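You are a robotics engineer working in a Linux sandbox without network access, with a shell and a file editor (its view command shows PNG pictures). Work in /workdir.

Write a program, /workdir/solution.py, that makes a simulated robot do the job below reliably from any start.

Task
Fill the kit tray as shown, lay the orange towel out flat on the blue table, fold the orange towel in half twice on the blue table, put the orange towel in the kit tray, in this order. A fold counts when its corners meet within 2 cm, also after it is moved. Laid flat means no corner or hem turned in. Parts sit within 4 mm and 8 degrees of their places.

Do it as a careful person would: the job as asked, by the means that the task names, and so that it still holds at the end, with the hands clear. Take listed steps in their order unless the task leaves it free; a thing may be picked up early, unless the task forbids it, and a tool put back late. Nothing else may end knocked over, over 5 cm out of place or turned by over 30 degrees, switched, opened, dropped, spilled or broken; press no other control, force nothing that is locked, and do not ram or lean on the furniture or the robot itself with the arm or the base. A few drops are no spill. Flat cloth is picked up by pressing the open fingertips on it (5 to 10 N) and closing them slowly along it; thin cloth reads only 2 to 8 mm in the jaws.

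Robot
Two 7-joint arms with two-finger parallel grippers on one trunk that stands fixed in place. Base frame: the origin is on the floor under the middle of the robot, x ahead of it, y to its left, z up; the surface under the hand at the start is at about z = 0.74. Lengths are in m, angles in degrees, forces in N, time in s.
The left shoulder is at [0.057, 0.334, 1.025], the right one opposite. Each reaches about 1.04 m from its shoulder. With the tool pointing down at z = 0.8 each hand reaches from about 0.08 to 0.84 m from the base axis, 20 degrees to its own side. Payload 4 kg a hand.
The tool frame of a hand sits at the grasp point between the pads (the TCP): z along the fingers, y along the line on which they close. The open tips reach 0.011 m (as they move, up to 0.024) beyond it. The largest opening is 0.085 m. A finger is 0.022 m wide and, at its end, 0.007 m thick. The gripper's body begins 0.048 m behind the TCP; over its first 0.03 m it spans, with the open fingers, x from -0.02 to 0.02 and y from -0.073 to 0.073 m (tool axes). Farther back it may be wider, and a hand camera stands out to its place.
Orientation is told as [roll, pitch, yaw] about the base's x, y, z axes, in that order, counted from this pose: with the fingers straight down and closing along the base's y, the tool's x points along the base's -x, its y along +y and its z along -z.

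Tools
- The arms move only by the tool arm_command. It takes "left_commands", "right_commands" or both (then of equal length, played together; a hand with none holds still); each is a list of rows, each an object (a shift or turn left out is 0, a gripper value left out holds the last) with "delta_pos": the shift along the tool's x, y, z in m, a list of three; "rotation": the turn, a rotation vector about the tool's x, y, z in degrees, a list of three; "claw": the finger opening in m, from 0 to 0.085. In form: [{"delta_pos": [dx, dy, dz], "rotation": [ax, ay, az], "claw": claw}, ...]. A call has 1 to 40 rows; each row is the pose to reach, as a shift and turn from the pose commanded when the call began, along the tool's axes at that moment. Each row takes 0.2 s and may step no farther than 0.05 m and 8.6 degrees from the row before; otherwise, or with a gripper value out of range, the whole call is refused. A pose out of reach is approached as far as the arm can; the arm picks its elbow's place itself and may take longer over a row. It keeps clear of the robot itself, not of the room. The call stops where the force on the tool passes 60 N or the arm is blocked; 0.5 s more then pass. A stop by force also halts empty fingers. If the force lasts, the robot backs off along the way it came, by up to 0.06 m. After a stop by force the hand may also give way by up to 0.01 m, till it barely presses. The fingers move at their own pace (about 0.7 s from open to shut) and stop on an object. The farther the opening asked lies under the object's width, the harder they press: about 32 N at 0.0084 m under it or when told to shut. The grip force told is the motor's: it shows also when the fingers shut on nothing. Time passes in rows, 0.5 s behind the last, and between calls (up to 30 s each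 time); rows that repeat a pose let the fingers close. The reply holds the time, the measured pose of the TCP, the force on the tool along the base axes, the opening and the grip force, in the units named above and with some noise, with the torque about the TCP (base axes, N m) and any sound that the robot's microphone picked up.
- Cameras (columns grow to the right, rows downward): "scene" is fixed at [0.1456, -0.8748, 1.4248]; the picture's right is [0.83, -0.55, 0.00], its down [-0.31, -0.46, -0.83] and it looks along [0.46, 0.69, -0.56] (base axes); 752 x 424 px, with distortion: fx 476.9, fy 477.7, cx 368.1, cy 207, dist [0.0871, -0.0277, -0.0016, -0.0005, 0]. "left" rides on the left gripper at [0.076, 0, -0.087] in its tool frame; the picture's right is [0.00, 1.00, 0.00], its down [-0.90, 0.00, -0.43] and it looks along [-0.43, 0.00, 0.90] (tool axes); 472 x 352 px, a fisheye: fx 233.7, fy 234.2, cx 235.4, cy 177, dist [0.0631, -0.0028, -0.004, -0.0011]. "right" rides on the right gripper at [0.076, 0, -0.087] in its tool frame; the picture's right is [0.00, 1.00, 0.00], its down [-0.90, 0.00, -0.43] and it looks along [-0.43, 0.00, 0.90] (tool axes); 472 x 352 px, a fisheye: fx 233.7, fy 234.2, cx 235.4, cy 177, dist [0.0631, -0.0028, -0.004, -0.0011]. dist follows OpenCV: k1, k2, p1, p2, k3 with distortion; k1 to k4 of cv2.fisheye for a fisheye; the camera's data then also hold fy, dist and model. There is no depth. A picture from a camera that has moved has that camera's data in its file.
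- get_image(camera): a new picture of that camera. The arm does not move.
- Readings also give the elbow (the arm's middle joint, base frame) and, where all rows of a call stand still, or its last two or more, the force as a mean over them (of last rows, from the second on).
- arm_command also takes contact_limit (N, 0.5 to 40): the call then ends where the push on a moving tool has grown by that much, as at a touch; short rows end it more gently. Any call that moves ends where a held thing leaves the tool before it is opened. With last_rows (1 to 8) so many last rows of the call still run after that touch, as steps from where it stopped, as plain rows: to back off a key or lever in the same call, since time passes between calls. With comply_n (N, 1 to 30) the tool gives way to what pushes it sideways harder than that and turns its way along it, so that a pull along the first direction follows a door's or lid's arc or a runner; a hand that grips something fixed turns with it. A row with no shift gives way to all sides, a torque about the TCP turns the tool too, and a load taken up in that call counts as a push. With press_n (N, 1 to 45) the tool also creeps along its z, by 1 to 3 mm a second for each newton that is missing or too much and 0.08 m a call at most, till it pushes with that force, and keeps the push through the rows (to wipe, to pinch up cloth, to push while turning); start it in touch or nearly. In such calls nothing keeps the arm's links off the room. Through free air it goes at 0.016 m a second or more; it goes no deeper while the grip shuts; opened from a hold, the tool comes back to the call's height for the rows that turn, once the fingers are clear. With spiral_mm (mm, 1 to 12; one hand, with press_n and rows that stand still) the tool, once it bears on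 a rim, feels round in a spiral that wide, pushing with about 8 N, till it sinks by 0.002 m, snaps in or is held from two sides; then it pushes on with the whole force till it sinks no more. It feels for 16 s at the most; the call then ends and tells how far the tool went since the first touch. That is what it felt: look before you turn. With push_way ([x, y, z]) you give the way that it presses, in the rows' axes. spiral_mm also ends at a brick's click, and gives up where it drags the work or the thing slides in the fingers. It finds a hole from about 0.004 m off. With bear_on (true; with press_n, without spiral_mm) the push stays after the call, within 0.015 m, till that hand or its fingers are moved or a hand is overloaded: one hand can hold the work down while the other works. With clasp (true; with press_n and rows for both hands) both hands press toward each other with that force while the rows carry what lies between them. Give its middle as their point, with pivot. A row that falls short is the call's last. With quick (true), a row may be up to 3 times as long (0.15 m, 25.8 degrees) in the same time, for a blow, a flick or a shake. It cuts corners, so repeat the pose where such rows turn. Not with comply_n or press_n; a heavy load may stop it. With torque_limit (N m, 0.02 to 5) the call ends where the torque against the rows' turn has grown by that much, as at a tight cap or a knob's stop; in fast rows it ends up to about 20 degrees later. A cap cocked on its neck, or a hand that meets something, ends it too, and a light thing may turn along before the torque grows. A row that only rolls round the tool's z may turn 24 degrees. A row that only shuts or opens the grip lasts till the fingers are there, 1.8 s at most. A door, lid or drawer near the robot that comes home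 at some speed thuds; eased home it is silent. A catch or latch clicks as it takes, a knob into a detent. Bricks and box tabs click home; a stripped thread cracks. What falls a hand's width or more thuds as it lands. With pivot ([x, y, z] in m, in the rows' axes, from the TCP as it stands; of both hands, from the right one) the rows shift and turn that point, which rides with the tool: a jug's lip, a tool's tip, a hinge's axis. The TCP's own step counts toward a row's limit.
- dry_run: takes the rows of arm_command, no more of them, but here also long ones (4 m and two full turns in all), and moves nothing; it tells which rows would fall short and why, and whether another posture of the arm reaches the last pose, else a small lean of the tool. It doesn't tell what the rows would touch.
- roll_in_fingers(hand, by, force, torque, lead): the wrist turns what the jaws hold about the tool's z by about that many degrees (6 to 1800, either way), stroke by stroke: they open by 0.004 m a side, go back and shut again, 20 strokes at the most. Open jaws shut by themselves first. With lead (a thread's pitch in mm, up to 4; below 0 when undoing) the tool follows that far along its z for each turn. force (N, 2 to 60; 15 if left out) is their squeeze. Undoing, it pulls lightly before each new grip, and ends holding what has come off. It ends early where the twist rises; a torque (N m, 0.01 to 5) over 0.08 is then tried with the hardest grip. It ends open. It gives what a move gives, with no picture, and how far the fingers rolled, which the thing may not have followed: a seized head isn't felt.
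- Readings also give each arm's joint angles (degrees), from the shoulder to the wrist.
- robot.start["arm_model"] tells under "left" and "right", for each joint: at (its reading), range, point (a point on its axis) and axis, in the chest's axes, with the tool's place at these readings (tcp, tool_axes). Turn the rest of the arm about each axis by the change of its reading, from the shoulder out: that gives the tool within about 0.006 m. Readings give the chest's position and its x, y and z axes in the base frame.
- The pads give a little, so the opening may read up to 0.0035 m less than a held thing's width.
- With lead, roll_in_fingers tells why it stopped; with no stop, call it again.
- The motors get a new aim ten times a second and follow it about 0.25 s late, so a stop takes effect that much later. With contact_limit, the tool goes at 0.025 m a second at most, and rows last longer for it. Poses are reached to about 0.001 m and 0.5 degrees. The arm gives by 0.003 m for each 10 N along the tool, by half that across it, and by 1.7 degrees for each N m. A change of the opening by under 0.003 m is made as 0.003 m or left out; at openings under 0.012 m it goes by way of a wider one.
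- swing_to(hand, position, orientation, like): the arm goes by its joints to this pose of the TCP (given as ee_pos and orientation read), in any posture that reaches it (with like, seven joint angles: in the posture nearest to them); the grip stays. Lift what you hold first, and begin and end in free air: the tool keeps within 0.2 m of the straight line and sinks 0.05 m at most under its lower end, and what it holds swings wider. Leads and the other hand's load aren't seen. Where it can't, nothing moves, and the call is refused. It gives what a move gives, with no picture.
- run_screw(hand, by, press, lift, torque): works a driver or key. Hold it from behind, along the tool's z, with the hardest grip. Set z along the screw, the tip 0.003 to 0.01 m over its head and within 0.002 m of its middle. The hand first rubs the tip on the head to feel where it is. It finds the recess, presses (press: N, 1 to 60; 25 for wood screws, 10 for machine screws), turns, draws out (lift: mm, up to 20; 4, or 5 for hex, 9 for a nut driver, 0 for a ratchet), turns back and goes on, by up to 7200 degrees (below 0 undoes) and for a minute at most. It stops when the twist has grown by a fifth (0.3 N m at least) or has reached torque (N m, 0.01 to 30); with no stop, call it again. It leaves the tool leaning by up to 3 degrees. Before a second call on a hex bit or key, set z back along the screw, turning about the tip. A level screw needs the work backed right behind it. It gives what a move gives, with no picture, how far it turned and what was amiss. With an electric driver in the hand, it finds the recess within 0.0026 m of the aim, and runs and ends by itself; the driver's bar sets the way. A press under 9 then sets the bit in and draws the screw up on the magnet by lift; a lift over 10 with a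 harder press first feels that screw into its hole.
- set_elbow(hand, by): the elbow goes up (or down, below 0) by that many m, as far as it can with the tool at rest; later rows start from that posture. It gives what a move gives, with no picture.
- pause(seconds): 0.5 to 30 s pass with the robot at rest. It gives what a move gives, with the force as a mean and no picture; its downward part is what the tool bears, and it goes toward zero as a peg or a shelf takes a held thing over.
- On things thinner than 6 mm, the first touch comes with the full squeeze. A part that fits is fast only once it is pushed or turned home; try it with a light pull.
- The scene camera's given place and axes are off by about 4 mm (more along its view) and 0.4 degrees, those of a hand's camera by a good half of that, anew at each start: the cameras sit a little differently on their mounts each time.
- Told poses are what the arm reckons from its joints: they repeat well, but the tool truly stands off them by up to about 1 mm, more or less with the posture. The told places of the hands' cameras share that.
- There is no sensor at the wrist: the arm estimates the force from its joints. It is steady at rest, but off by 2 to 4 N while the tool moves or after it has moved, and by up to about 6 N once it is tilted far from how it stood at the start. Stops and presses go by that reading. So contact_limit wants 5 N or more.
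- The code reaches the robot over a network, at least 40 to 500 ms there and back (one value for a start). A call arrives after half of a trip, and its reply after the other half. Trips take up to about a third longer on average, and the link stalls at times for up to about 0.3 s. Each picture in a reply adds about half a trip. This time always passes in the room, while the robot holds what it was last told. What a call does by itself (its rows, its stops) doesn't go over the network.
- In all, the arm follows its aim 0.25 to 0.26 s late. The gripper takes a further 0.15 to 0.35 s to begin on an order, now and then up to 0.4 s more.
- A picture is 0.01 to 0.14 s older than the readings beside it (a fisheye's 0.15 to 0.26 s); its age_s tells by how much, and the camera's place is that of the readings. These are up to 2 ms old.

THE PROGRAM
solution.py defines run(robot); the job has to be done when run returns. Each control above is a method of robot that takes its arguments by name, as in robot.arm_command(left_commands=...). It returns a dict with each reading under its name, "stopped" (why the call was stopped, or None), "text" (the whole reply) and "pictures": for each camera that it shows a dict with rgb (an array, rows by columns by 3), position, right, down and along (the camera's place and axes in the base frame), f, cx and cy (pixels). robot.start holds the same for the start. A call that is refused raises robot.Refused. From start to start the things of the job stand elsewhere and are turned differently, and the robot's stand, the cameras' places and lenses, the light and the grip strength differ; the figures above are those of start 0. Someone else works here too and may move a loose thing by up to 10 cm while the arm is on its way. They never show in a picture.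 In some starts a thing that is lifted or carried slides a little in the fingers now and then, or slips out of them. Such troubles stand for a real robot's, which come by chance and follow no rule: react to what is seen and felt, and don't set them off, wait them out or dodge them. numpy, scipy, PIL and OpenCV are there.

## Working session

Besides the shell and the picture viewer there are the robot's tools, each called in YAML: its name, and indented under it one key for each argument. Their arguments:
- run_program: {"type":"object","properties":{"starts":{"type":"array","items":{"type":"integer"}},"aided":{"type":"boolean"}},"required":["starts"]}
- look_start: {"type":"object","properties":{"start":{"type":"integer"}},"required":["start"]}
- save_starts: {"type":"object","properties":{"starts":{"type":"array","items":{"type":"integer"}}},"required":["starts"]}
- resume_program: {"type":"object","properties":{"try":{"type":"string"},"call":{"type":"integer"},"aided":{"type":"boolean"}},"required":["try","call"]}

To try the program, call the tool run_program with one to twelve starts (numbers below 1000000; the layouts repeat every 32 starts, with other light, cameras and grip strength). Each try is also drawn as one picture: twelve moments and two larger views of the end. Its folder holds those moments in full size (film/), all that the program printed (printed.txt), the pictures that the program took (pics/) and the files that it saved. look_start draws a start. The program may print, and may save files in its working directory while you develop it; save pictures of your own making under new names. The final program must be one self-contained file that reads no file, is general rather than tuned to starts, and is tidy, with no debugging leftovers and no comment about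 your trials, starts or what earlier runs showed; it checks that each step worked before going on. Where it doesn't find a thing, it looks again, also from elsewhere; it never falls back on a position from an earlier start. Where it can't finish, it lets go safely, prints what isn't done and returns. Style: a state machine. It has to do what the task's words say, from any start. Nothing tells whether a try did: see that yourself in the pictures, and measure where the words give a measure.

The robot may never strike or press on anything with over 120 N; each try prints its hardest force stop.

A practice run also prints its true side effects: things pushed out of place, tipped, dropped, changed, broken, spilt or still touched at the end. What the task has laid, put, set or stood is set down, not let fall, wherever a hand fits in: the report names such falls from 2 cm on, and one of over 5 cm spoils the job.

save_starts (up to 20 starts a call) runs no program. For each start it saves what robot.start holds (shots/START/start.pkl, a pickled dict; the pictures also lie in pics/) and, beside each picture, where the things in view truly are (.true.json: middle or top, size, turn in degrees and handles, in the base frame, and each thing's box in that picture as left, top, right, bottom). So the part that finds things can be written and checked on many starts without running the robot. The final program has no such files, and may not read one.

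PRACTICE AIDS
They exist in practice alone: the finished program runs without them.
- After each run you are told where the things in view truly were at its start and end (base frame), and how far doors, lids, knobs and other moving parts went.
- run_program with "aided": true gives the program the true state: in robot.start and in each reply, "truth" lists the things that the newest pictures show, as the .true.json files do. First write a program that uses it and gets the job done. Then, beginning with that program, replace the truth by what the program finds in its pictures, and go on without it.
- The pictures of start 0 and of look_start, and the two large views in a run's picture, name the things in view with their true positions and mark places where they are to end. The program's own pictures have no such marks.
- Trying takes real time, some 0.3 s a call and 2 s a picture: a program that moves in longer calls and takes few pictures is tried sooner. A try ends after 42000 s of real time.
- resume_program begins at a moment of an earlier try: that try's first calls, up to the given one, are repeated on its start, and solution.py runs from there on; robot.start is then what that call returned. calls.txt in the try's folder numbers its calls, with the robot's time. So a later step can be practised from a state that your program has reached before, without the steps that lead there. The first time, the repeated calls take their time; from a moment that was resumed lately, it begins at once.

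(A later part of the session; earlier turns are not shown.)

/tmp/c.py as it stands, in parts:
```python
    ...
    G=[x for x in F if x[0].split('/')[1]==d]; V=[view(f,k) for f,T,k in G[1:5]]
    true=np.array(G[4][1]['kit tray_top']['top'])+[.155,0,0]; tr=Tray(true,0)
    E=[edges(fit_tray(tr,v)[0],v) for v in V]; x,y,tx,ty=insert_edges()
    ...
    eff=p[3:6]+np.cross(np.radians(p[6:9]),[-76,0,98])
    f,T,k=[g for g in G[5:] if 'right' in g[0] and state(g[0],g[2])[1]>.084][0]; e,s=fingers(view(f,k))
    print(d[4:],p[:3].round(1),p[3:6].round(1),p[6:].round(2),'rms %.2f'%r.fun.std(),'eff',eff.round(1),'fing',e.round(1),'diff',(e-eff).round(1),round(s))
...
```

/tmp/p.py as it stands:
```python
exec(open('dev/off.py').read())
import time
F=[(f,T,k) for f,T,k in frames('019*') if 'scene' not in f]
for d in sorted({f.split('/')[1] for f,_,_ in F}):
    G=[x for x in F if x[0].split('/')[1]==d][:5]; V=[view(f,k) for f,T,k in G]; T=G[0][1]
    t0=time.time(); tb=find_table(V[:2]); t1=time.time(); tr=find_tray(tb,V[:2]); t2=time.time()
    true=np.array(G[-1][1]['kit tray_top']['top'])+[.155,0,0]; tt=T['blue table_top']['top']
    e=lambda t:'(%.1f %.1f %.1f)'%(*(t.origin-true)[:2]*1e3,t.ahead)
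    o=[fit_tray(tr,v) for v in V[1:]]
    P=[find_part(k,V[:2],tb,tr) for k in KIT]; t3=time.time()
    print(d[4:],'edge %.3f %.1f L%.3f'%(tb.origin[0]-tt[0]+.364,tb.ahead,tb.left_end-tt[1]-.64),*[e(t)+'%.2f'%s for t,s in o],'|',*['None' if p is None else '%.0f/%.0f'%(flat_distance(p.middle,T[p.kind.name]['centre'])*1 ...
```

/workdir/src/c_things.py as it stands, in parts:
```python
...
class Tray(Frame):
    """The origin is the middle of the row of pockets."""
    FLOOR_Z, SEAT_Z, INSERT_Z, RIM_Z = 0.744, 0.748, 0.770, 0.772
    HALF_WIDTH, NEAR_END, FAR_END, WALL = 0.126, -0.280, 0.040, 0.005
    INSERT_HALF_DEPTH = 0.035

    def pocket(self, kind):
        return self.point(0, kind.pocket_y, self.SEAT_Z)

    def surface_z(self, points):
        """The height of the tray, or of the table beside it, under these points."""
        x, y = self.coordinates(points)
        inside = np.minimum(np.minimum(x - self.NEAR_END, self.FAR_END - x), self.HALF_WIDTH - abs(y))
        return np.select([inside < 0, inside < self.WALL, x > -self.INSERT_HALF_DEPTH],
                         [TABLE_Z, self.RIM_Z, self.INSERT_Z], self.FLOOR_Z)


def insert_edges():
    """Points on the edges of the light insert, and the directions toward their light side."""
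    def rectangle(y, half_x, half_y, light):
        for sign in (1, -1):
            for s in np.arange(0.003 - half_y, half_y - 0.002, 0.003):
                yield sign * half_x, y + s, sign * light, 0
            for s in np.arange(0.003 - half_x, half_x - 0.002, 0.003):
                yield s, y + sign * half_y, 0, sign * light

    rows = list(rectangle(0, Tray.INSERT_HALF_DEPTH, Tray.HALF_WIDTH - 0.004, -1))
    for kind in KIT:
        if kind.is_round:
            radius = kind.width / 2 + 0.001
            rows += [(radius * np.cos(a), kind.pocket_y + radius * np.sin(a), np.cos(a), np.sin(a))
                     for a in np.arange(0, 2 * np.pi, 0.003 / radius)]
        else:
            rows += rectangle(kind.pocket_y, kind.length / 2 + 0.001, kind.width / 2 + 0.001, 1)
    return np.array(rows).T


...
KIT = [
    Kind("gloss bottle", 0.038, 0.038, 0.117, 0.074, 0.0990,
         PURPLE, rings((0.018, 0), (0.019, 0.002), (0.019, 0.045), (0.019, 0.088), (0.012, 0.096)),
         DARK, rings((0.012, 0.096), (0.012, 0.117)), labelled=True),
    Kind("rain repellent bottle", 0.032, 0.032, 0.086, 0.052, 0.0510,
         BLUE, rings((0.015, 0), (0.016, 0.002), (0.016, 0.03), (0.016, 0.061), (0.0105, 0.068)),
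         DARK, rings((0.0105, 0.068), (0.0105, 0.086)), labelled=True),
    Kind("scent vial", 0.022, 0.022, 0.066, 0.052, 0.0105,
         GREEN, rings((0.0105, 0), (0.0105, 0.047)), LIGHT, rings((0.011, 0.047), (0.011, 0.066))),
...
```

```bash
cd /workdir; sed -i 's/0.074, 0.0990/0.074, 0.0974/; s/0.052, 0.0510/0.052, 0.0494/; s/0.052, 0.0105,$/0.052, 0.0088,/; s/-0.0415/-0.0432/; s/-0.0970/-0.0991/; s/Tray.HALF_WIDTH - 0.004/Tray.HALF_WIDTH - 0.0035/; s/INSERT_HALF_DEPTH = 0.035/INSERT_HALF_DEPTH = 0.034/' src/c_things.py; sed -i 's/+\[.155,0,0\]/+[.157,0,0]/' /tmp/c.py /tmp/p.py; sed -i "s/; e,s=fingers(view(f,k))/; e,s=eff,0/; s/,'fing'.*/,[((fit_tray(tr,v)[0].origin-true)[:2]*1e3).round(1).tolist() for v in V])/" /tmp/c.py; python3 /tmp/c.py
```

```text
start0 [ 0.1 -0.8 -0. ] [ 0.1 -1.4 -1.5] [-0.15  0.21 -0.03 -0.06] rms 0.36 eff [ 0.4 -1.1 -1.2] [[-2.5, 0.3], [-0.7, -0.2], [-0.4, -1.5], [0.4, -1.5]]
start1 [ 1.2 -1.  -0.3] [ 0.7  2.  -0.8] [-0.28 -0.2   0.35 -0.17] rms 0.44 eff [ 0.4  2.  -1. ] [[3.7, 4.0], [3.6, 1.0], [1.5, 1.4], [-1.4, 1.1]]
start12 [-0.1 -0.8 -0.1] [ 2.3  3.8 -4.1] [-0.14  0.04 -0.02 -0.23] rms 0.45 eff [ 2.4  4.  -4. ] [[-5.1, 6.1], [2.1, 2.7], [-2.1, 2.4], [-4.9, -0.6]]
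start13 [-0.5  0.7 -0. ] [ 1.4  0.3 -1.8] [-0.15 -0.16 -0.04 -0.08] rms 0.35 eff [ 1.2  0.6 -2. ] [[-0.9, 2.6], [-0.1, 1.8], [-1.0, 1.9], [-1.6, 1.0]]
start18 [ 0.8 -0.7 -0.1] [ 3.   2.8 -1.6] [ 0.11  0.06  0.05 -0.06] rms 0.36 eff [ 3.1  2.5 -1.5] [[-3.4, 2.5], [0.6, 3.4], [-2.1, 1.6], [-2.8, -2.4]]
start21 [-0.2 -0.9  0.1] [1.3 2.  1. ] [-0.15 -0.11  0.01 -0.21] rms 0.35 eff [1.1 2.2 0.8] [[-0.4, 2.5], [1.1, 1.6], [-1.1, 1.8], [-3.0, -0.4]]
start26 [-0.1 -0.7 -0.2] [-1.   2.3 -2.6] [-0.09 -0.13 -0.18 -0.01] rms 0.40 eff [-1.3  2.7 -2.8] [[1.5, 2.5], [3.4, -0.4], [1.9, 2.5], [-1.5, 2.9]]
start29 [-0.3 -0.9  0.1] [0.9 1.5 0.4] [-0.   -0.17  0.03 -0.08] rms 0.38 eff [0.7 1.4 0.1] [[0.6, 0.3], [0.8, 0.0], [-0.9, 0.9], [-1.6, -0.2]]
start4 [-0.  -0.8 -0.1] [-0.3  1.2 -2.6] [-0.03 -0.38  0.01  0.  ] rms 0.40 eff [-0.9  1.3 -3.1] [[4.5, 0.7], [2.6, -1.9], [2.0, 0.6], [0.0, 2.6]]
start5 [ 0.2 -1.  -0. ] [1.  3.4 0. ] [-0.2  -0.29  0.1  -0.2 ] rms 0.38 eff [ 0.5  3.6 -0.3] [[2.6, 4.5], [3.5, 1.5], [0.4, 3.1], [-3.4, 1.5]]
start6 [ 0.9 -0.4 -0. ] [0.8 1.4 0.7] [-0.16 -0.16  0.18 -0.03] rms 0.35 eff [0.5 1.4 0.5] [[2.7, 2.3], [2.2, 1.0], [0.6, 1.4], [-1.0, 0.5]]
start7 [-0.4 -0.4 -0. ] [0.5 2.5 1.6] [-0.15 -0.08 -0.02 -0.21] rms 0.33 eff [0.3 2.8 1.5] [[0.1, 3.4], [2.0, 2.0], [-1.0, 2.8], [-3.3, 1.0]]
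gloss bottle [-0.18 -0.03 -0.09]
rain repellent bottle [-0.19  0.03 -0.07]
scent vial [-0.17 -0.22 -0.08]
wax pot [-0.27 -0.11 -0.01]
applicator block [-0.19 -0.26  0.  ]
[np.float64(nan), np.float64(nan), np.float64(-0.15), np.float64(0.5)]/tmp/c.py:42: RuntimeWarning: Mean of empty slice.
  print([R[m].mean().round(2) for m in (x>.0345,x<-.0345,y>.1215,y<-.1215)])
numpy/_core/_methods.py:144: RuntimeWarning: invalid value encountered in scalar divide
  ret = ret.dtype.type(ret / rcount)
```

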